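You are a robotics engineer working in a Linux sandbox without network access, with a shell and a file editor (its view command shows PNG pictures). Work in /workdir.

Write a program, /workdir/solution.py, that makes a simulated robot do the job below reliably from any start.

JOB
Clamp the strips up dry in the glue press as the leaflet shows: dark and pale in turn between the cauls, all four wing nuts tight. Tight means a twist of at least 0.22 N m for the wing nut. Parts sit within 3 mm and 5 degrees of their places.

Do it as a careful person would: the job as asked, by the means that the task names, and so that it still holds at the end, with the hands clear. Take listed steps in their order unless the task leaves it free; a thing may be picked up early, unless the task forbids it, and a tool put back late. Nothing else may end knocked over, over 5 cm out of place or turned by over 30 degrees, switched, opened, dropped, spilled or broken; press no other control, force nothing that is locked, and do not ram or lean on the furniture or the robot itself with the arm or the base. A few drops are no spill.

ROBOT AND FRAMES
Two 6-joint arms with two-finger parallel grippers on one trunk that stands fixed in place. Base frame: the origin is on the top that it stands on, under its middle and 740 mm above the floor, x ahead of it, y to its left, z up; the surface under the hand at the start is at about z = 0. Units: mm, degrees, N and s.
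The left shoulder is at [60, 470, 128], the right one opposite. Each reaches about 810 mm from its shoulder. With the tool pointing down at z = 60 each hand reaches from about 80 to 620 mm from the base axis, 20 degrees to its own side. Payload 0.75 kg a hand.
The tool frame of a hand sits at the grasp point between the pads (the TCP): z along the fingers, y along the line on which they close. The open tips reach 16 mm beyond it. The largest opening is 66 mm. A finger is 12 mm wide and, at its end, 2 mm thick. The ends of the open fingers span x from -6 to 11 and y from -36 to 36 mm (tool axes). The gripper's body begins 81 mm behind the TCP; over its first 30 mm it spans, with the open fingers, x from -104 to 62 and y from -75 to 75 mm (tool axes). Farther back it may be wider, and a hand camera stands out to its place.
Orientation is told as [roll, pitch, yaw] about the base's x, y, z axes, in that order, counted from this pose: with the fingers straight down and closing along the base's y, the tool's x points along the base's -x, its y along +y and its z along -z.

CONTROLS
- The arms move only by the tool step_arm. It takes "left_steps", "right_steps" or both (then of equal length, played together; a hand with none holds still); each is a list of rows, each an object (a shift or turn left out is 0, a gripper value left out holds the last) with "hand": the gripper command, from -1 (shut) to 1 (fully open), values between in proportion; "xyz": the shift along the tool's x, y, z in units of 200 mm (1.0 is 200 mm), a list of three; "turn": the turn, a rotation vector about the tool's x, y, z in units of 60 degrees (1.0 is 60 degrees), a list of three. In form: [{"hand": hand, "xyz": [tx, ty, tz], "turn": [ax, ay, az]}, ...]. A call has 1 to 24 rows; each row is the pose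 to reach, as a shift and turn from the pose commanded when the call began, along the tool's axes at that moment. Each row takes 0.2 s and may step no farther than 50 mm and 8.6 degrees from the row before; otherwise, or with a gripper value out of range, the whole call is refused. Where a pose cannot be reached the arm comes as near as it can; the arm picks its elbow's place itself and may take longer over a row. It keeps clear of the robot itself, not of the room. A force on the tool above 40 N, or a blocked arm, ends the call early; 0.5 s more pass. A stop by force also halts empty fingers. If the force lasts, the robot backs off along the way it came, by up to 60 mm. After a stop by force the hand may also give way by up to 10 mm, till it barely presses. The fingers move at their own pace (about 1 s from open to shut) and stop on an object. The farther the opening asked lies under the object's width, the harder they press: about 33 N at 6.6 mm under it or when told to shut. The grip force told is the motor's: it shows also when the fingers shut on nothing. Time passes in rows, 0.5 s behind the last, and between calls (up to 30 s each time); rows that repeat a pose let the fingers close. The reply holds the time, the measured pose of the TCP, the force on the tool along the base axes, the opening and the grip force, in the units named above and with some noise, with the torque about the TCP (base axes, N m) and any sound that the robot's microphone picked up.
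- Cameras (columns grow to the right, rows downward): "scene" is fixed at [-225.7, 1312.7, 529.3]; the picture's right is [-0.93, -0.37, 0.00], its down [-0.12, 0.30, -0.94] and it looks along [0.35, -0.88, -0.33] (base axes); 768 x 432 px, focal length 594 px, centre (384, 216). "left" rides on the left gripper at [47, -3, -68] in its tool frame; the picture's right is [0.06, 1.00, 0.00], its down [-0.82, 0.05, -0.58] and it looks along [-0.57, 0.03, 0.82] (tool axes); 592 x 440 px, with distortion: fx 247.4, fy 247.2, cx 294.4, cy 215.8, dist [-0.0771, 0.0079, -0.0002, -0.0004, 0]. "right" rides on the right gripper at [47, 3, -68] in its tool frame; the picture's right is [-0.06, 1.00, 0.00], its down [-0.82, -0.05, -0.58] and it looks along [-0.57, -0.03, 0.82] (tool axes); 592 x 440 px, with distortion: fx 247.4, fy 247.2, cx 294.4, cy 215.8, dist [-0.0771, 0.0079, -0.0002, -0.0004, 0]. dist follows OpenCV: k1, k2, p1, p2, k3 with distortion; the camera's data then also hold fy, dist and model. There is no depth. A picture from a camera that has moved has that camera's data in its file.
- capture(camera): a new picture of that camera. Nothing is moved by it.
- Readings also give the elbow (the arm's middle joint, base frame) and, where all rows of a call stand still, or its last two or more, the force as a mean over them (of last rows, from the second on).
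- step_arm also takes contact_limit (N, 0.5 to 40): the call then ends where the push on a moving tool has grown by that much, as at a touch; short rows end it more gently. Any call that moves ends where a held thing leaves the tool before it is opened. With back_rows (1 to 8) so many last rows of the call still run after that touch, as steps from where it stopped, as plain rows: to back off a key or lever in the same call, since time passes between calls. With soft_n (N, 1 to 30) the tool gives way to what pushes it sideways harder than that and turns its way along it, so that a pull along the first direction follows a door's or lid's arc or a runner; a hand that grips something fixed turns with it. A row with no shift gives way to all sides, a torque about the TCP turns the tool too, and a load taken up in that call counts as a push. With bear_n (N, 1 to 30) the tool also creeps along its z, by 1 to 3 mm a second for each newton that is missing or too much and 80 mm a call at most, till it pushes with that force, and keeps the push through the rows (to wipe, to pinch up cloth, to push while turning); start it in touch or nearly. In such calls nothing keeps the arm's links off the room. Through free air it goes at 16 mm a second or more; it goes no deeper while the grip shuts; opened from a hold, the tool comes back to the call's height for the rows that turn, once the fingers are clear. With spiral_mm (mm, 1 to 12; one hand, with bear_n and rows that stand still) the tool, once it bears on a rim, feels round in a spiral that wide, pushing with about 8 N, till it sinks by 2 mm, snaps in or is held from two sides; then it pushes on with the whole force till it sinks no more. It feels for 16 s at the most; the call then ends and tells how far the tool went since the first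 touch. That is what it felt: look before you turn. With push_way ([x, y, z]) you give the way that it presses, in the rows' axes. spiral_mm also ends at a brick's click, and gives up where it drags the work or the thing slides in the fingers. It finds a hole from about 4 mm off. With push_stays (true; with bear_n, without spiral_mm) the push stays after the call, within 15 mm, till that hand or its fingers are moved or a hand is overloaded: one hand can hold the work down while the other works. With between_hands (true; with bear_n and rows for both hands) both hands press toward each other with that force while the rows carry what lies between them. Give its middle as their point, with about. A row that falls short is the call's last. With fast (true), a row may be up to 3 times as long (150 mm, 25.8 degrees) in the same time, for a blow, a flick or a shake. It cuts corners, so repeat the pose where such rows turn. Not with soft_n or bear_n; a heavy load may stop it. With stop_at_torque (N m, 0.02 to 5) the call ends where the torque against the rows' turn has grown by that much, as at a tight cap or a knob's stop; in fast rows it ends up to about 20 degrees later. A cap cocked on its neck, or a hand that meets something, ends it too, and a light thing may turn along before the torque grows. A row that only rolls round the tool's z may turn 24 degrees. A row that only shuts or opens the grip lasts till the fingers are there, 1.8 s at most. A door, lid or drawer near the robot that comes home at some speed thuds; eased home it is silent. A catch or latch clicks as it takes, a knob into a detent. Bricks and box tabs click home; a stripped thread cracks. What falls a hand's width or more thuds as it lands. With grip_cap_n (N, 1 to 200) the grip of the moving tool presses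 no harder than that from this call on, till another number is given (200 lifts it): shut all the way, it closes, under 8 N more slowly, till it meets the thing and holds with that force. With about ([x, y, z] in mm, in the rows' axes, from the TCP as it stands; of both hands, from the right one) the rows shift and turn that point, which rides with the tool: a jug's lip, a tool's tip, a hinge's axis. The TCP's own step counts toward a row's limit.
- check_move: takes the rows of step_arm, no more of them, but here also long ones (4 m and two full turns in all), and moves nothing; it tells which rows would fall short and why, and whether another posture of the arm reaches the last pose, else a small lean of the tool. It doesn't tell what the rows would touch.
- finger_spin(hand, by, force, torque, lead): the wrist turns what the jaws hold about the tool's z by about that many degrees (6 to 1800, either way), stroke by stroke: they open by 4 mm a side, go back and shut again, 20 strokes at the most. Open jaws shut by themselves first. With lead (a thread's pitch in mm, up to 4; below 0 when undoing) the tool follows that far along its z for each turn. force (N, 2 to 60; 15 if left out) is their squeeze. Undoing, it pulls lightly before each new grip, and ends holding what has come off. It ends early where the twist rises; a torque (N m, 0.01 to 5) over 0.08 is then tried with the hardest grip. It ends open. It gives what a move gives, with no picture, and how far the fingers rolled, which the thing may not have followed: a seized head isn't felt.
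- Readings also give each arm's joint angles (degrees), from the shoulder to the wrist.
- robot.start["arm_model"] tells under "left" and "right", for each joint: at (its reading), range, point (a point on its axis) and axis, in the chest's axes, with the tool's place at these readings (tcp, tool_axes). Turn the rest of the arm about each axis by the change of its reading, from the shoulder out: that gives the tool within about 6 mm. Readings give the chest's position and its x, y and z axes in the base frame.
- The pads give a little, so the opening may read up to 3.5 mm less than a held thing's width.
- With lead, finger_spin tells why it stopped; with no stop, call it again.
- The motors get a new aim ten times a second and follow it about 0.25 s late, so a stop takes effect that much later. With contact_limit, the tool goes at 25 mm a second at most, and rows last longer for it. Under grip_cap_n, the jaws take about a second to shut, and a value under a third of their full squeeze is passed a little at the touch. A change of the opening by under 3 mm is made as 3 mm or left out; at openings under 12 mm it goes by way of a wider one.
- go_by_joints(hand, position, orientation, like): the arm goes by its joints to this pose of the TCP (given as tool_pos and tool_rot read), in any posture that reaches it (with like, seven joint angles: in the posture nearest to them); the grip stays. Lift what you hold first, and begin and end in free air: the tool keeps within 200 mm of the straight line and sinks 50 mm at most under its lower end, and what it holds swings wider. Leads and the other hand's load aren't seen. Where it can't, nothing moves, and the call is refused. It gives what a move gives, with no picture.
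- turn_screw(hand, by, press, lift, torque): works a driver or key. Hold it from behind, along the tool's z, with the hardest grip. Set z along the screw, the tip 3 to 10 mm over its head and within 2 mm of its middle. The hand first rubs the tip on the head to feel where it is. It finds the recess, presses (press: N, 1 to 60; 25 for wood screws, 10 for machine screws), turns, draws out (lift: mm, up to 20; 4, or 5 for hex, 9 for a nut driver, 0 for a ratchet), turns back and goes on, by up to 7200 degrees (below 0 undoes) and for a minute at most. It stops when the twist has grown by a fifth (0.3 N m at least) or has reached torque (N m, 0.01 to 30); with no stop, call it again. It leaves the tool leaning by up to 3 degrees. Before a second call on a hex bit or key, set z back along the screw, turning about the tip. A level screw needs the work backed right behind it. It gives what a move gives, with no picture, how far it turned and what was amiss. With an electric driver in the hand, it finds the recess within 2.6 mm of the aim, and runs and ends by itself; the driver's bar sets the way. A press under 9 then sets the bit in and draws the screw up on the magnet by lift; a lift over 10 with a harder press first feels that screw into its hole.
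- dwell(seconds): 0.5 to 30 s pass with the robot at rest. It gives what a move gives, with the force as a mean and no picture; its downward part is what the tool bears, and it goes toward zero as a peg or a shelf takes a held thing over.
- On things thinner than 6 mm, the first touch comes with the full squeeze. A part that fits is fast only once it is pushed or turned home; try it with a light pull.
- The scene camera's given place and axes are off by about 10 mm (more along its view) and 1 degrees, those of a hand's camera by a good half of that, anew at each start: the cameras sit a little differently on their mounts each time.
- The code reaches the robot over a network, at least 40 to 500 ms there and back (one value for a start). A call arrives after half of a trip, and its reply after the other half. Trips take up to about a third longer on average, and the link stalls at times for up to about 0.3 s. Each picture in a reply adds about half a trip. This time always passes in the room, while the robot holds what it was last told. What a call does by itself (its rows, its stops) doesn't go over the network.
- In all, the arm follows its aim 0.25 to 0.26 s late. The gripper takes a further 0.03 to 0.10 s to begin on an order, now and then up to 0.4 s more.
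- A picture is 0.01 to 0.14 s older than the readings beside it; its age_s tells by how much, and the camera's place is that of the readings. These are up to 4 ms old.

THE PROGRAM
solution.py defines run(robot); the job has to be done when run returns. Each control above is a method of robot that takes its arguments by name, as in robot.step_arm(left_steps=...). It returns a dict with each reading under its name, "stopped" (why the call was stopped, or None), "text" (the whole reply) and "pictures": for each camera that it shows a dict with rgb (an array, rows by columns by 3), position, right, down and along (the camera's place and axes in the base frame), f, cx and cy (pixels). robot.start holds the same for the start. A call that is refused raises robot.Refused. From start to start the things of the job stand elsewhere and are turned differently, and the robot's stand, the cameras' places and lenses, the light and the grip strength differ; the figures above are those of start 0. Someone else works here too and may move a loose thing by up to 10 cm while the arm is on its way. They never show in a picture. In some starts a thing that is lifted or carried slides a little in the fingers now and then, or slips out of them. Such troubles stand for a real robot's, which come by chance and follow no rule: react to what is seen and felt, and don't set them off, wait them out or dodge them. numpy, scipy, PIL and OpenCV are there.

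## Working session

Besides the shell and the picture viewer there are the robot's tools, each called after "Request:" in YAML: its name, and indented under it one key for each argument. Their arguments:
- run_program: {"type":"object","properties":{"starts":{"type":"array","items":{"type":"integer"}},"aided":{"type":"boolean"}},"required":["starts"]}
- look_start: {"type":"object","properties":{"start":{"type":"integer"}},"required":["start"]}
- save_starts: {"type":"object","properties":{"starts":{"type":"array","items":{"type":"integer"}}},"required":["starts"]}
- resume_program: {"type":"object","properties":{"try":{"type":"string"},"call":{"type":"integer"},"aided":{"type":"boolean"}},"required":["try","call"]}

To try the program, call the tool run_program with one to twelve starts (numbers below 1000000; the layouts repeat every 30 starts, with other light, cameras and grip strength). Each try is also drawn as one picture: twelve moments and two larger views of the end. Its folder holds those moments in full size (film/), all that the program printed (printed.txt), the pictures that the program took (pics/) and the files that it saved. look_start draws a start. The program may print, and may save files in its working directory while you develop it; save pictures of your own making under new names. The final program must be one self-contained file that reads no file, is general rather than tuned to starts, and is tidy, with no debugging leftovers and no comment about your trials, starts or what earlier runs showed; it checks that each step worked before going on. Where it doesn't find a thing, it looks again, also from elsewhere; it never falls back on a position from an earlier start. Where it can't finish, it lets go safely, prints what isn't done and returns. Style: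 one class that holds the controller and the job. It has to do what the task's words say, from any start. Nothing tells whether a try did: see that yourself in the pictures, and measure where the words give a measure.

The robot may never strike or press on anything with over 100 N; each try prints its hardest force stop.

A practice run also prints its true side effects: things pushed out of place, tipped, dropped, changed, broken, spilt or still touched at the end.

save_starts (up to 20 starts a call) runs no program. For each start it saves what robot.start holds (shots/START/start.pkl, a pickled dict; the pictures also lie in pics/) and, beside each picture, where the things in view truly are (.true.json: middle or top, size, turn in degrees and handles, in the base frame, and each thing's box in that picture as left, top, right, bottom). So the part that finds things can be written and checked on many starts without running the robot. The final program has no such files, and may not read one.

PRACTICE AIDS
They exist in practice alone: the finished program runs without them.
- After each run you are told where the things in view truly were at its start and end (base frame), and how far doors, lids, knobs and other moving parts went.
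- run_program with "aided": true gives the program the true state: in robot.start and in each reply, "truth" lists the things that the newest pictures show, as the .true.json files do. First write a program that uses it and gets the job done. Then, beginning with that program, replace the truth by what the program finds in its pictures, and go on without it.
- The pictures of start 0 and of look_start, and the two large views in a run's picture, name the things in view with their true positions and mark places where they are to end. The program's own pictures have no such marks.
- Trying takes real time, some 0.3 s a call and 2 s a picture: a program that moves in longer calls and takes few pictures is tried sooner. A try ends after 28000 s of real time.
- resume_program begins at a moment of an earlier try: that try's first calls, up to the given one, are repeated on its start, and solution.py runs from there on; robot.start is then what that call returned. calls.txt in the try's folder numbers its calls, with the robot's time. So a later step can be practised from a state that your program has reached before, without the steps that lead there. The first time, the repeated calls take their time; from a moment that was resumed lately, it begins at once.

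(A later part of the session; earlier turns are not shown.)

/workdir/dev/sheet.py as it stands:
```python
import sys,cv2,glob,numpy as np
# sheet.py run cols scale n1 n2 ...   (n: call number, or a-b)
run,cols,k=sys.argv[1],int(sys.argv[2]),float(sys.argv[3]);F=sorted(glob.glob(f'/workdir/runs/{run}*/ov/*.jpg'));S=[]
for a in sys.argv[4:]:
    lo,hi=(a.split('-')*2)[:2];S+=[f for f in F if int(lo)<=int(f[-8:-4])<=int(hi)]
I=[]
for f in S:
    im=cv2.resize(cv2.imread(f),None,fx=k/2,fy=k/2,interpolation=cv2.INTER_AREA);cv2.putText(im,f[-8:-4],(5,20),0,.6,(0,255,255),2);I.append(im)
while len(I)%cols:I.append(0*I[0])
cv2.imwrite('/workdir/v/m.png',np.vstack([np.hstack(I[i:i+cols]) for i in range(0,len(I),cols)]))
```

Request:
run_program:
  starts: [13,16,17,18,19,0]

```text
start 13: the program ran to its end; ended at 2455 s after 1284 calls; force stops 0; side effects: none; picture: runs/046_start13/film.png
truly, at the start (base frame, mm): green caul middle [169.0, 89.0, 6.0], turned 0.0 degrees; dark strip middle [244.0, 158.0, 5.0], turned 2.0 degrees; pale strip middle [280.0, -357.0, 5.0], turned 4.0 degrees; dark strip middle [182.0, 267.0, 5.0], turned 8.0 degrees; pale strip middle [363.0, -464.0, 5.0], turned 10.0 degrees; dark strip middle [424.0, 313.0, 5.0], turned -174.0 degrees; pale strip middle [263.0, -576.0, 5.0], turned 162.0 degrees; green caul middle [264.0, -287.0, 6.0], turned -2.0 degrees; cross batten middle [331.0, 12.0, 8.0], turned -86.0 degrees; cross batten middle [338.0, -146.0, 8.0], turned -109.0 degrees; guide pin middle [448.0, 40.0, 54.0], turned -90.0 degrees; guide pin middle [448.0, -240.0, 54.0], turned -90.0 degrees; wide washer middle [420.0, -7.0, 28.0], turned -90.0 degrees; wide washer middle [420.0, -69.0, 28.0],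 turned -90.0 degrees; wide washer middle [420.0, -131.0, 28.0], turned -90.0 degrees; wide washer middle [420.0, -193.0, 28.0], turned -90.0 degrees
truly, at the end (base frame, mm): green caul middle [243.0, -101.0, 105.0], turned 90.0 degrees; dark strip middle [243.0, -101.0, 45.0], turned -90.0 degrees; pale strip middle [243.0, -100.0, 54.0], turned 90.0 degrees; dark strip middle [243.0, -100.0, 64.0], turned 90.0 degrees; pale strip middle [244.0, -100.0, 74.0], turned 90.0 degrees; dark strip middle [243.0, -100.0, 84.0], turned 90.0 degrees; pale strip middle [243.0, -101.0, 94.0], turned -90.0 degrees; green caul middle [243.0, -101.0, 34.0], turned 90.0 degrees; cross batten middle [243.0, -36.0, 119.0], turned 1.0 degrees; cross batten middle [242.0, -165.0, 119.0], turned -180.0 degrees; guide pin middle [243.0, -12.0, 57.0], turned -123.0 degrees; wide washer middle [201.0, -36.0, 128.0], turned -22.0 degrees; wide washer middle [284.0, -36.0, 128.0], turned -157.0 degrees; wide washer middle [284.0, -164.0, 128.0], turned 159.0 degrees; wing nut middle [201.0, -36.0, 141.0], turned -16.0 degrees; wing nut middle [285.0, -164.0, 141.0], turned -86.0 degrees
Trying again, as the dark strip does not go in.
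>> slid 521 cross batten asked [13.32 -7.7   0.01] got [ 4.05 -3.52  0.04] open 40
   [1053] !! stopped in row 19 (right hand): the held thing left the tool; the commanded pose is now the measured one | []
   [1121] !! stopped in row 14 (right hand): the held thing left the tool; the commanded pose is now the measured one | []
   [1128] !! stopped in row 15 (right hand): the held thing left the tool; the commanded pose is now the measured one | []
>> twists [0.43, 0.37, 0.44, 0.44] z [128.7, 129.4, 129.9, 129.2]
Done: the strips are clamped up and all four wing nuts are tight.
end: stage 23 call 1284 pics 284 wall 1976 cpu 442

start 16: the program ran to its end; ended at 2522 s after 1128 calls; force stops 0; side effects: none; picture: runs/046_start16/film.png
truly, at the start (base frame, mm): green caul middle [307.0, 127.0, 6.0], turned -2.0 degrees; dark strip middle [350.0, 217.0, 5.0], turned -1.0 degrees; pale strip middle [366.0, -307.0, 5.0], turned -1.0 degrees; dark strip middle [327.0, 288.0, 5.0], turned 0.0 degrees; pale strip middle [291.0, -377.0, 5.0], turned -5.0 degrees; dark strip middle [332.0, 408.0, 5.0], turned -15.0 degrees; pale strip middle [397.0, -474.0, 5.0], turned 4.0 degrees; green caul middle [338.0, -236.0, 6.0], turned 0.0 degrees; cross batten middle [390.0, 23.0, 8.0], turned -89.0 degrees; cross batten middle [383.0, -138.0, 8.0], turned -95.0 degrees; guide pin middle [501.0, 96.0, 54.0], turned -89.0 degrees; guide pin middle [506.0, -184.0, 54.0], turned -89.0 degrees; wide washer middle [474.0, 48.0, 28.0], turned -89.0 degrees; wide washer middle [475.0, -14.0, 28.0], turned -89.0 degrees; wide washer middle [476.0, -76.0, 28.0], turned -89.0 degrees; wide washer middle [477.0, -138.0, 28.0], turned -89.0 degrees
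truly, at the end (base frame, mm): green caul middle [294.0, -50.0, 34.0], turned -90.0 degrees; dark strip middle [294.0, -50.0, 45.0], turned -90.0 degrees; pale strip middle [294.0, -50.0, 54.0], turned 90.0 degrees; dark strip middle [294.0, -50.0, 64.0], turned -90.0 degrees; pale strip middle [294.0, -51.0, 74.0], turned 90.0 degrees; dark strip middle [295.0, -51.0, 84.0], turned -90.0 degrees; pale strip middle [294.0, -52.0, 94.0], turned 90.0 degrees; green caul middle [294.0, -52.0, 105.0], turned 90.0 degrees; cross batten middle [293.0, 14.0, 119.0], turned -1.0 degrees; cross batten middle [293.0, -114.0, 119.0], turned 0.0 degrees; guide pin middle [294.0, 37.0, 57.0], turned -124.0 degrees; wide washer middle [251.0, 14.0, 128.0], turned -28.0 degrees; wide washer middle [335.0, 15.0, 128.0], turned -27.0 degrees; wide washer middle [334.0, -114.0, 128.0], turned -154.0 degrees; wide washer middle [251.0, -114.0, 128.0], turned 153.0 degrees; wing nut middle [251.0, 14.0, 141.0], turned 15.0 degrees
>> slid 473 cross batten asked [ 15.26 -26.22  -0.11] got [ 8.29 -9.94 -0.  ] open 40
>> twists [0.42, 0.4, 0.39, 0.42] z [129.4, 129.2, 130.6, 128.9]
Done: the strips are clamped up and all four wing nuts are tight.
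end: stage 23 call 1128 pics 266 wall 2026 cpu 568

start 17: the program ran to its end; ended at 2118 s after 1095 calls; force stops 0; side effects: none; picture: runs/046_start17/film.png
truly, at the start (base frame, mm): green caul middle [330.0, 130.0, 6.0], turned 4.0 degrees; dark strip middle [372.0, 214.0, 5.0], turned 4.0 degrees; pale strip middle [382.0, -301.0, 5.0], turned -3.0 degrees; dark strip middle [301.0, 287.0, 5.0], turned -2.0 degrees; pale strip middle [260.0, -378.0, 5.0], turned -6.0 degrees; dark strip middle [312.0, 357.0, 5.0], turned -177.0 degrees; pale strip middle [285.0, -465.0, 5.0], turned 0.0 degrees; green caul middle [295.0, -225.0, 6.0], turned 1.0 degrees; cross batten middle [413.0, 13.0, 8.0], turned -87.0 degrees; cross batten middle [412.0, -123.0, 8.0], turned -95.0 degrees; guide pin middle [498.0, 90.0, 54.0], turned -90.0 degrees; guide pin middle [498.0, -190.0, 54.0], turned -90.0 degrees; wide washer middle [470.0, 43.0, 28.0], turned -90.0 degrees; wide washer middle [470.0, -19.0, 28.0], turned -90.0 degrees; wide washer middle [470.0, -81.0, 28.0], turned -90.0 degrees; wide washer middle [470.0, -143.0, 28.0], turned -90.0 degrees
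truly, at the end (base frame, mm): green caul middle [293.0, -49.0, 105.0], turned 90.0 degrees; dark strip middle [293.0, -50.0, 45.0], turned -90.0 degrees; pale strip middle [294.0, -50.0, 54.0], turned 90.0 degrees; dark strip middle [294.0, -50.0, 64.0], turned -90.0 degrees; pale strip middle [294.0, -50.0, 74.0], turned 90.0 degrees; dark strip middle [294.0, -50.0, 84.0], turned 90.0 degrees; pale strip middle [293.0, -50.0, 94.0], turned 90.0 degrees; green caul middle [294.0, -50.0, 34.0], turned 90.0 degrees; cross batten middle [293.0, 13.0, 119.0], turned 0.0 degrees; cross batten middle [293.0, -114.0, 119.0], turned -1.0 degrees; guide pin middle [293.0, 38.0, 57.0], turned -147.0 degrees; wide washer middle [251.0, 13.0, 128.0], turned -20.0 degrees; wide washer middle [334.0, 14.0, 128.0], turned -21.0 degrees; wide washer middle [334.0, -114.0, 128.0], turned -158.0 degrees; wide washer middle [251.0, -115.0, 128.0], turned 159.0 degrees; wing nut middle [251.0, 14.0, 141.0], turned -29.0 degrees
>> twists [0.5, 0.46, 0.46, 0.44] z [129.7, 129.8, 130.4, 129.6]
Done: the strips are clamped up and all four wing nuts are tight.
end: stage 23 call 1095 pics 243 wall 1451 cpu 289

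start 18: the program ran to its end; ended at 2444 s after 1101 calls; force stops 0; side effects: none; picture: runs/046_start18/film.png
truly, at the start (base frame, mm): green caul middle [267.0, 173.0, 6.0], turned 2.0 degrees; dark strip middle [286.0, 263.0, 5.0], turned 6.0 degrees; pale strip middle [227.0, -252.0, 5.0], turned 4.0 degrees; dark strip middle [288.0, 334.0, 5.0], turned 0.0 degrees; pale strip middle [317.0, -338.0, 5.0], turned 4.0 degrees; dark strip middle [342.0, 482.0, 5.0], turned -63.0 degrees; pale strip middle [296.0, -445.0, 5.0], turned 5.0 degrees; green caul middle [201.0, -177.0, 6.0], turned -1.0 degrees; cross batten middle [350.0, 63.0, 8.0], turned -104.0 degrees; cross batten middle [347.0, -135.0, 8.0], turned -100.0 degrees; guide pin middle [448.0, 140.0, 54.0], turned -90.0 degrees; guide pin middle [448.0, -140.0, 54.0], turned -90.0 degrees; wide washer middle [420.0, 93.0, 28.0], turned -90.0 degrees; wide washer middle [420.0, 31.0, 28.0], turned -90.0 degrees; wide washer middle [420.0, -31.0, 28.0], turned -90.0 degrees; wide washer middle [420.0, -93.0, 28.0], turned -90.0 degrees
truly, at the end (base frame, mm): green caul middle [243.0, 0.0, 34.0], turned -90.0 degrees; dark strip middle [243.0, 0.0, 45.0], turned -90.0 degrees; pale strip middle [244.0, 0.0, 54.0], turned 90.0 degrees; dark strip middle [244.0, 0.0, 64.0], turned -90.0 degrees; pale strip middle [244.0, 0.0, 74.0], turned 90.0 degrees; dark strip middle [244.0, 0.0, 84.0], turned -90.0 degrees; pale strip middle [244.0, 0.0, 94.0], turned 90.0 degrees; green caul middle [244.0, -1.0, 105.0], turned 90.0 degrees; cross batten middle [244.0, 65.0, 119.0], turned -180.0 degrees; cross batten middle [244.0, -64.0, 119.0], turned -180.0 degrees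; guide pin middle [243.0, 88.0, 57.0], turned -56.0 degrees; wide washer middle [201.0, 65.0, 128.0], turned -22.0 degrees; wide washer middle [284.0, 64.0, 128.0], turned -21.0 degrees; wide washer middle [284.0, -64.0, 128.0], turned -156.0 degrees; wide washer middle [201.0, -65.0, 128.0], turned -159.0 degrees; wing nut middle [201.0, 64.0, 141.0], turned 15.0 degrees
found green caul 342 moved [-68.37  -7.62  -0.67] lean 2 placed False
>> twists [0.42, 0.42, 0.4, 0.41] z [130.1, 130.6, 129.1, 130.3]
Done: the strips are clamped up and all four wing nuts are tight.
end: stage 23 call 1101 pics 252 wall 1661 cpu 345

start 19: the program ran to its end; ended at 2212 s after 1076 calls; force stops 0; side effects: none; picture: runs/046_start19/film.png
truly, at the start (base frame, mm): green caul middle [171.0, 168.0, 6.0], turned 1.0 degrees; dark strip middle [393.0, 258.0, 5.0], turned 4.0 degrees; pale strip middle [273.0, -268.0, 5.0], turned 2.0 degrees; dark strip middle [158.0, 293.0, 5.0], turned 28.0 degrees; pale strip middle [367.0, -346.0, 5.0], turned -8.0 degrees; dark strip middle [453.0, 378.0, 5.0], turned -2.0 degrees; pale strip middle [304.0, -480.0, 5.0], turned 171.0 degrees; green caul middle [283.0, -182.0, 6.0], turned -7.0 degrees; cross batten middle [358.0, 100.0, 8.0], turned -101.0 degrees; cross batten middle [355.0, -70.0, 8.0], turned -96.0 degrees; guide pin middle [448.0, 140.0, 54.0], turned -90.0 degrees; guide pin middle [448.0, -140.0, 54.0], turned -90.0 degrees; wide washer middle [420.0, 93.0, 28.0], turned -90.0 degrees; wide washer middle [420.0, 31.0, 28.0], turned -90.0 degrees; wide washer middle [420.0, -31.0, 28.0], turned -90.0 degrees; wide washer middle [420.0, -93.0, 28.0], turned -90.0 degrees
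truly, at the end (base frame, mm): green caul middle [243.0, -1.0, 34.0], turned -90.0 degrees; dark strip middle [244.0, 0.0, 45.0], turned -90.0 degrees; pale strip middle [243.0, -1.0, 55.0], turned 90.0 degrees; dark strip middle [243.0, -1.0, 64.0], turned 90.0 degrees; pale strip middle [243.0, -1.0, 74.0], turned 90.0 degrees; dark strip middle [243.0, -2.0, 84.0], turned -90.0 degrees; pale strip middle [244.0, -2.0, 94.0], turned -90.0 degrees; green caul middle [243.0, -2.0, 105.0], turned 90.0 degrees; cross batten middle [243.0, 63.0, 119.0], turned -1.0 degrees; cross batten middle [243.0, -64.0, 119.0], turned -179.0 degrees; guide pin middle [243.0, 87.0, 57.0], turned -34.0 degrees; wide washer middle [201.0, 63.0, 128.0], turned -23.0 degrees; wide washer middle [285.0, 63.0, 128.0], turned -23.0 degrees; wide washer middle [285.0, -64.0, 128.0], turned -159.0 degrees; wide washer middle [201.0, -64.0, 128.0], turned 157.0 degrees; wing nut middle [285.0, 64.0, 141.0], turned 30.0 degrees
   [898] !! stopped in row 11 (left hand): the held thing left the tool; the commanded pose is now the measured one | []
   [963] !! stopped in row 19 (right hand): the held thing left the tool; the commanded pose is now the measured one | []
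   [970] !! stopped in row 15 (right hand): the held thing left the tool; the commanded pose is now the measured one | []
>> twists [0.56, 0.37, 0.41, 0.38] z [129.6, 130.3, 128.7, 129.3]
Done: the strips are clamped up and all four wing nuts are tight.
end: stage 23 call 1076 pics 236 wall 1544 cpu 320

start 0: the program ran to its end; ended at 2144 s after 1040 calls; force stops 0; side effects: none; picture: runs/046_start0/film.png
truly, at the start (base frame, mm): green caul middle [263.0, 175.0, 6.0], turned 1.0 degrees; dark strip middle [328.0, 257.0, 5.0], turned 3.0 degrees; pale strip middle [304.0, -261.0, 5.0], turned 4.0 degrees; dark strip middle [298.0, 332.0, 5.0], turned 5.0 degrees; pale strip middle [288.0, -334.0, 5.0], turned 0.0 degrees; dark strip middle [359.0, 498.0, 5.0], turned -117.0 degrees; pale strip middle [293.0, -448.0, 5.0], turned -152.0 degrees; green caul middle [216.0, -178.0, 6.0], turned 4.0 degrees; cross batten middle [338.0, 69.0, 8.0], turned -83.0 degrees; cross batten middle [326.0, -71.0, 8.0], turned -87.0 degrees; guide pin middle [452.0, 140.0, 54.0], turned -89.0 degrees; guide pin middle [455.0, -140.0, 54.0], turned -89.0 degrees; wide washer middle [425.0, 93.0, 28.0], turned -89.0 degrees; wide washer middle [426.0, 31.0, 28.0], turned -89.0 degrees; wide washer middle [426.0, -31.0, 28.0], turned -89.0 degrees; wide washer middle [427.0, -93.0, 28.0], turned -89.0 degrees
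truly, at the end (base frame, mm): green caul middle [243.0, -1.0, 34.0], turned -90.0 degrees; dark strip middle [242.0, 1.0, 45.0], turned -90.0 degrees; pale strip middle [242.0, 0.0, 54.0], turned 90.0 degrees; dark strip middle [242.0, 1.0, 64.0], turned -90.0 degrees; pale strip middle [242.0, 0.0, 74.0], turned 90.0 degrees; dark strip middle [243.0, 1.0, 84.0], turned 90.0 degrees; pale strip middle [243.0, 0.0, 94.0], turned -90.0 degrees; green caul middle [242.0, -1.0, 105.0], turned 90.0 degrees; cross batten middle [242.0, 65.0, 119.0], turned 0.0 degrees; cross batten middle [243.0, -63.0, 119.0], turned 0.0 degrees; guide pin middle [243.0, 88.0, 57.0], turned -56.0 degrees; wide washer middle [284.0, 64.0, 128.0], turned -27.0 degrees; wide washer middle [285.0, -65.0, 128.0], turned 153.0 degrees; wing nut middle [201.0, 64.0, 141.0], turned 15.0 degrees; wing nut middle [285.0, 64.0, 141.0], turned 30.0 degrees; wing nut middle [201.0, -64.0, 141.0], turned -74.0 degrees
>> slid 368 cross batten asked [13.36  7.82 -0.09] got [ 3.53 -2.45  0.07] open 40
>> slid 401 cross batten asked [30.26 -0.1  -0.01] got [17.04  6.19 -0.03] open 40
>> twists [0.37, 0.45, 0.49, 0.38] z [130.5, 130.7, 129.0, 130.4]
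Done: the strips are clamped up and all four wing nuts are tight.
end: stage 23 call 1040 pics 240 wall 2134 cpu 741
```

```bash
cd /workdir/runs; for r in 04[0146]_start*; do grep -q "stage 12" $r/log.txt || continue; echo -n "$r: "; grep "seated \(green\|dark\|pale\|cross\)" $r/log.txt | sed 's/.*seated [a-z]* [a-z]* //; s/lean.*//' | tr -d '[]' | awk '{printf "(%.1f %.1f) ", $1, ($2>30?$2-64:($2<-30?$2+64:$2))}'; echo; done; grep "== stage\|poke\|plan " 046_start13/log.txt | grep -B8 -A4 "poke False" | cut -c1-170 | head -40
```

```text
040_start1: (-0.6 0.9) (0.9 1.4) (0.8 -0.3) (0.5 1.4) (0.1 -1.0) (1.1 0.4) (-0.3 0.3) (0.2 -1.0) (-0.1 0.2) (0.3 0.0) 
040_start2: (-0.1 -0.4) (-1.0 -0.3) (0.5 -1.9) (0.1 1.0) (-0.4 -1.2) (0.1 2.3) (-0.2 -0.5) (-0.7 -0.8) (0.3 -0.3) (-0.1 0.8) 
040_start4: (0.1 0.7) (0.6 0.1) (1.2 -0.6) (0.8 2.2) (2.1 -0.8) (0.5 3.7) (1.6 -0.9) (1.7 -1.1) (0.9 -1.1) (-0.1 0.7) 
040_start5: (0.9 0.4) (1.3 1.6) (1.1 0.3) (0.5 1.5) (1.1 -1.0) (1.4 2.3) (0.8 -0.8) (0.6 0.7) (0.4 0.6) (0.2 0.8) 
041_start10: (-0.2 -0.6) (0.2 0.9) (-1.0 0.3) (0.4 -0.0) (-1.0 0.5) (-1.9 1.6) (-1.3 0.3) (-1.1 1.1) (0.2 0.7) (-0.3 -0.1) 
041_start5: (-0.3 -0.6) (0.9 0.9) (0.8 -1.7) (0.2 0.9) (0.9 -1.4) (0.5 2.0) (-0.2 -1.3) (-0.1 1.7) (-1.1 0.8) (-0.7 0.7) 
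041_start6: (1.0 0.2) (-0.9 1.3) (-1.9 -1.0) (-1.7 -2.0) (-2.0 0.1) (-1.3 -0.2) (-2.0 -0.4) (-1.2 -0.0) (-0.1 -0.7) (-0.5 -0.8) 
041_start7: (0.7 -0.0) (0.8 -0.9) (1.6 -1.5) (1.0 1.2) (-0.1 -1.1) (0.1 1.3) (0.8 -0.6) (0.3 -0.7) (0.6 -0.7) (-0.2 0.7) 
041_start9: (1.1 -0.7) (0.9 0.5) (0.6 -1.4) (0.0 0.9) (2.0 -1.1) (0.5 1.1) (2.1 -1.5) (1.9 0.4) (-0.1 0.2) (0.3 -0.0) 
044_start11: (0.6 0.8) (0.3 0.3) (-0.4 -0.9) (0.6 1.8) (-0.6 -0.4) (-0.7 2.1) (-0.8 0.7) (-1.1 -0.7) (0.6 0.1) (-0.5 0.0) 
044_start12: (0.7 -0.7) (-0.7 -1.8) (1.7 -1.7) (0.6 1.0) (1.9 -0.3) (-0.1 2.3) (0.3 -0.2) (-0.4 -0.8) (0.7 0.9) (-0.4 -0.3) 
044_start14: (0.4 -0.4) (0.9 -1.1) (1.3 -1.3) (-0.7 -0.1) (0.8 -2.2) (-1.1 -0.2) (-0.8 -0.0) (-0.8 0.2) (0.5 0.6) (-0.3 0.6) 
044_start15: (1.1 -0.6) (1.4 0.5) (1.6 -1.9) (0.5 0.6) (1.1 -2.0) (1.7 1.7) (0.3 -0.4) (0.6 2.1) (0.3 1.3) (-0.7 -0.5) 
046_start0: (0.1 -0.8) (-0.7 0.7) (-0.7 -0.7) (-0.8 0.2) (-0.7 -0.6) (-0.3 1.4) (-0.2 -0.3) (-0.8 -0.7) (-0.5 1.0) (0.1 1.2) 
046_start13: (0.3 -0.8) (-1.2 1.1) (0.2 -0.5) (-0.2 -0.2) (0.5 -1.3) (0.6 1.8) (-0.1 -1.0) (0.0 -1.1) (-0.0 0.2) (-1.2 -0.4) 
046_start16: (1.1 1.1) (1.0 -0.4) (1.2 -0.9) (0.9 0.8) (0.6 -1.9) (1.6 1.2) (1.1 -1.9) (0.5 -2.6) (-0.7 -1.0) (-0.6 -0.4) 
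046_start17: (0.9 -0.1) (-0.9 0.8) (-0.1 -0.8) (-0.2 -1.4) (0.6 -1.7) (1.2 1.6) (-0.4 -1.1) (-0.2 1.6) (-0.7 -0.0) (0.3 0.8) 
046_start18: (-0.3 0.4) (0.4 -1.0) (1.4 -1.3) (0.7 2.3) (1.0 0.2) (1.4 2.0) (0.9 -1.1) (-0.2 -0.9) (0.6 0.1) (-0.2 0.5) 
046_start19: (0.4 -0.7) (0.6 0.4) (-0.8 -1.1) (-0.4 -1.9) (0.3 -1.1) (0.0 0.1) (0.4 -2.2) (-0.6 -0.6) (0.0 -0.4) (-0.0 0.2) 
== stage 5 persist ['stack', 'dark strip', 40.0] call 155 wall 211 cpu 53
   [155] plan dark strip: left cost 4.3 gap 4.8 fall 0 open 55 | at [247. 159.  19.] lean 15 q6 84 str 350 -> at [ 244. -100.   59.] lean 15 q6 -20 str 564 (1.5s)
   [183] poke True off [-0.18 -0.45 -4.93] lean 0.2
== stage 6 persist ['stack', 'pale strip', 50.0] call 190 wall 245 cpu 61
   [190] plan pale strip: right cost 0.9 gap 4.8 fall 4 open 55 | at [ 284. -357.   17.] lean 0 q6 22 str 268 -> at [244. -96.  67.] lean 0 q6 -27 str 438 (0.5s)
   [210] poke True off [-0.38 -0.1  -4.61] lean 0.2
== stage 7 persist ['stack', 'dark strip', 60.0] call 215 wall 271 cpu 68
   [215] plan dark strip: left cost 3.5 gap 4.8 fall 12 open 55 | at [185. 268.  19.] lean 20 q6 107 str 231 -> at [ 244. -100.   79.] lean 20 q6 -21 str 551 (1.0s)
   [236] poke False off [-0.47 -1.11 -0.67] lean 0.6
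   [248] poke False off [ 1.   -2.77 -0.93] lean 0.3
   [265] poke False off [-0.75 -2.24 -0.65] lean 0.9
   [279] poke False off [ 1.23 -2.86 -1.11] lean 0.5
   [291] poke False off [ 1.19 -4.13 -1.07] lean 0.3
   [310] poke False off [ 0.81 -3.44 -1.29] lean 0.6
   [324] plan dark strip: left cost 4.7 gap 4.8 fall 16 open 55 | at [194. 269.  17.] lean 15 q6 45 str 280 -> at [244. -93.  77.] lean 15 q6 160 str 560 (1.7s)
   [352] poke False off [-0.92 -1.56 -1.32] lean 0.5
   [367] poke True off [ 0.67  0.24 -3.47] lean 0.2
== stage 8 persist ['stack', 'pale strip', 70.0] call 373 wall 432 cpu 101
   [373] plan pale strip: right cost 0.8 gap 4.8 fall 0.0 open 55 | at [ 366. -465.   17.] lean 0 q6 -10 str 323 -> at [244. -96.  87.] lean 0 q6 -27 str 445 (0.4s)
   [392] poke True off [-0.96  0.33 -5.29] lean 0.4
```

```bash
cd /workdir/runs; grep -v identify 046_start13/log.txt | sed -n '/stage 6 /,/stage 8/p' | cut -c1-150 | sed -n '16,62p'; cd ../dev; python3 sheet.py 046_start13 3 0.45 215 230 234 236 238 246 248
```

```text
   [215] see guide pin: ok 0.72 n31 twist [-0.12  0.14 -0.   -0.78 -0.58  0.  ]
   [215] see guide pin: ok 0.68 n34 twist [-0.04  0.21 -0.05 -0.57 -0.53 -0.02]
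   [215] see pale strip: ok 0.85 n219 twist [-0.01  0.05 -0.11 -0.    0.22  0.01]
   [215] seated pale strip [ 0.16 -0.45 54.76] lean 0.4
== stage 7 persist ['stack', 'dark strip', 60.0] call 215 wall 271 cpu 68
   [215] plan dark strip: left cost 3.5 gap 4.8 fall 12 open 55 | at [185. 268.  19.] lean 20 q6 107 str 231 -> at [ 244. -100.   79.] lean 20 q6 -21 
   [218] see dark strip: ok 0.80 n184 twist [ 1.43 -0.53  0.3   0.05  0.04 -0.05]
   [220] see dark strip: ok 0.81 n198 twist [ 0.12 -0.06  0.27 -0.    0.05  0.01]
   [221] settle 1 -> 0.53 (tol 1.2) [-0.7  0.2  4.2] [-0.5 -0.1  0.2]
   [223] settle 0 -> 0.30 (tol 0.8) [-0.2  0.2 -0.4]
   [224] grip 43.2 force 23.8
   [226] see dark strip held: ok 0.46*/0.46/0.26 n199 twist [-0.04  0.83  0.02  0.5  -0.03  0.08]
   [229] see dark strip held: ok 0.60*/0.59/0.61 n198 twist [-0.06  0.23  0.02  0.04  0.02 -0.07]
   [230] settle 0 -> 0.89 (tol 1.5) [ 0.1 -0.4 -1.7]
   [231] see dark strip held: ok 0.63*/0.62/0.62 n198 twist [-0.03  0.14  0.01  0.01  0.11 -0.03]
   [232] settle 0 -> 0.77 (tol 0.8) [ 0.3  0.6 -0.5]
   [234] see dark strip held: ok 0.56/0.65*/0.65 n198 twist [-0.06  0.03  0.12  0.67 -0.22 -0.12]
   [236] see dark strip held: ok 0.53*/0.58/0.58 n196 twist [ 0.03  0.09 -0.04  0.25  0.16 -0.03]
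   [236] poke False off [-0.47 -1.11 -0.67] lean 0.6
   [239] see pale strip: NO 0.00 n0 twist [0. 0. 0. 0. 0. 0.]
   [239] see guide pin: NO 0.00 n0 twist [0. 0. 0. 0. 0. 0.]
   [239] see guide pin: NO 0.00 n0 twist [0. 0. 0. 0. 0. 0.]
   [241] see dark strip held: ok 0.57*/0.58/0.59 n196 twist [ 0.05  0.23 -0.03  0.11  0.02 -0.03]
   [242] settle 0 -> 1.15 (tol 1.5) [-0.3  0.6 -1.8]
   [243] see dark strip held: ok 0.60*/0.61/0.61 n197 twist [ 0.01  0.08 -0.01  0.06  0.02 -0.01]
   [244] settle 0 -> 0.32 (tol 0.8) [-0.2 -0.1 -0.4]
   [246] see dark strip held: ok 0.56*/0.60/0.60 n197 twist [ 0.    0.02 -0.02  0.1   0.   -0.01]
   [248] see dark strip held: ok 0.43/0.61*/0.61 n196 twist [ 0.03  0.2   0.09  0.81  0.   -0.06]
   [248] poke False off [ 1.   -2.77 -0.93] lean 0.3
   [251] see pale strip: NO 0.00 n0 twist [0. 0. 0. 0. 0. 0.]
   [251] see guide pin: NO 0.00 n0 twist [0. 0. 0. 0. 0. 0.]
   [251] see guide pin: NO 0.00 n0 twist [0. 0. 0. 0. 0. 0.]
   [253] see dark strip held: ok 0.59*/0.60/0.60 n195 twist [-0.01 -0.02 -0.04 -0.02 -0.03 -0.03]
   [254] settle 0 -> 1.13 (tol 1.5) [-0.9  0.   0.4]
   [255] see dark strip held: ok 0.58*/0.58/0.58 n195 twist [ 0.01  0.04  0.01 -0.05 -0.07 -0.01]
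   [261] settle 5 -> 0.34 (tol 0.8) [-0.7 -0.2  0.7] [ 0.   0.1 -2.9] [-0.3  0.4  1.1] [ 1.  -1.5  2. ] [ 0.6  2.2 -1.9] [-0.  -0.1  0.6]
   [263] see dark strip held: ok 0.35/0.57*/0.57 n192 twist [ 0.    0.08  0.05  0.88 -0.05 -0.05]
   [265] see dark strip held: ok 0.57*/0.57/0.57 n193 twist [-0.03  0.05 -0.    0.22 -0.31 -0.01]
   [265] poke False off [-0.75 -2.24 -0.65] lean 0.9
   [268] see pale strip: NO 0.00 n0 twist [0. 0. 0. 0. 0. 0.]
   [268] see guide pin: NO 0.00 n0 twist [0. 0. 0. 0. 0. 0.]
   [268] see guide pin: NO 0.00 n0 twist [0. 0. 0. 0. 0. 0.]
   [270] see dark strip held: ok 0.58*/0.62/0.62 n193 twist [ 0.07  0.19 -0.13  0.09 -0.01 -0.03]
   [271] settle 0 -> 1.16 (tol 1.5) [ 0.6 -0.2 -1.8]
   [272] see dark strip held: ok 0.57*/0.58/0.58 n192 twist [-0.02 -0.01  0.    0.06 -0.13  0.01]
   [275] settle 2 -> 0.64 (tol 0.8) [-0.5  0.7 -1.1] [-0.8 -0.9  2.3] [-0.4  0.3 -0.7]
   [277] see dark strip held: ok 0.58*/0.59/0.59 n192 twist [-0.   -0.06  0.    0.03  0.09  0.  ]
```

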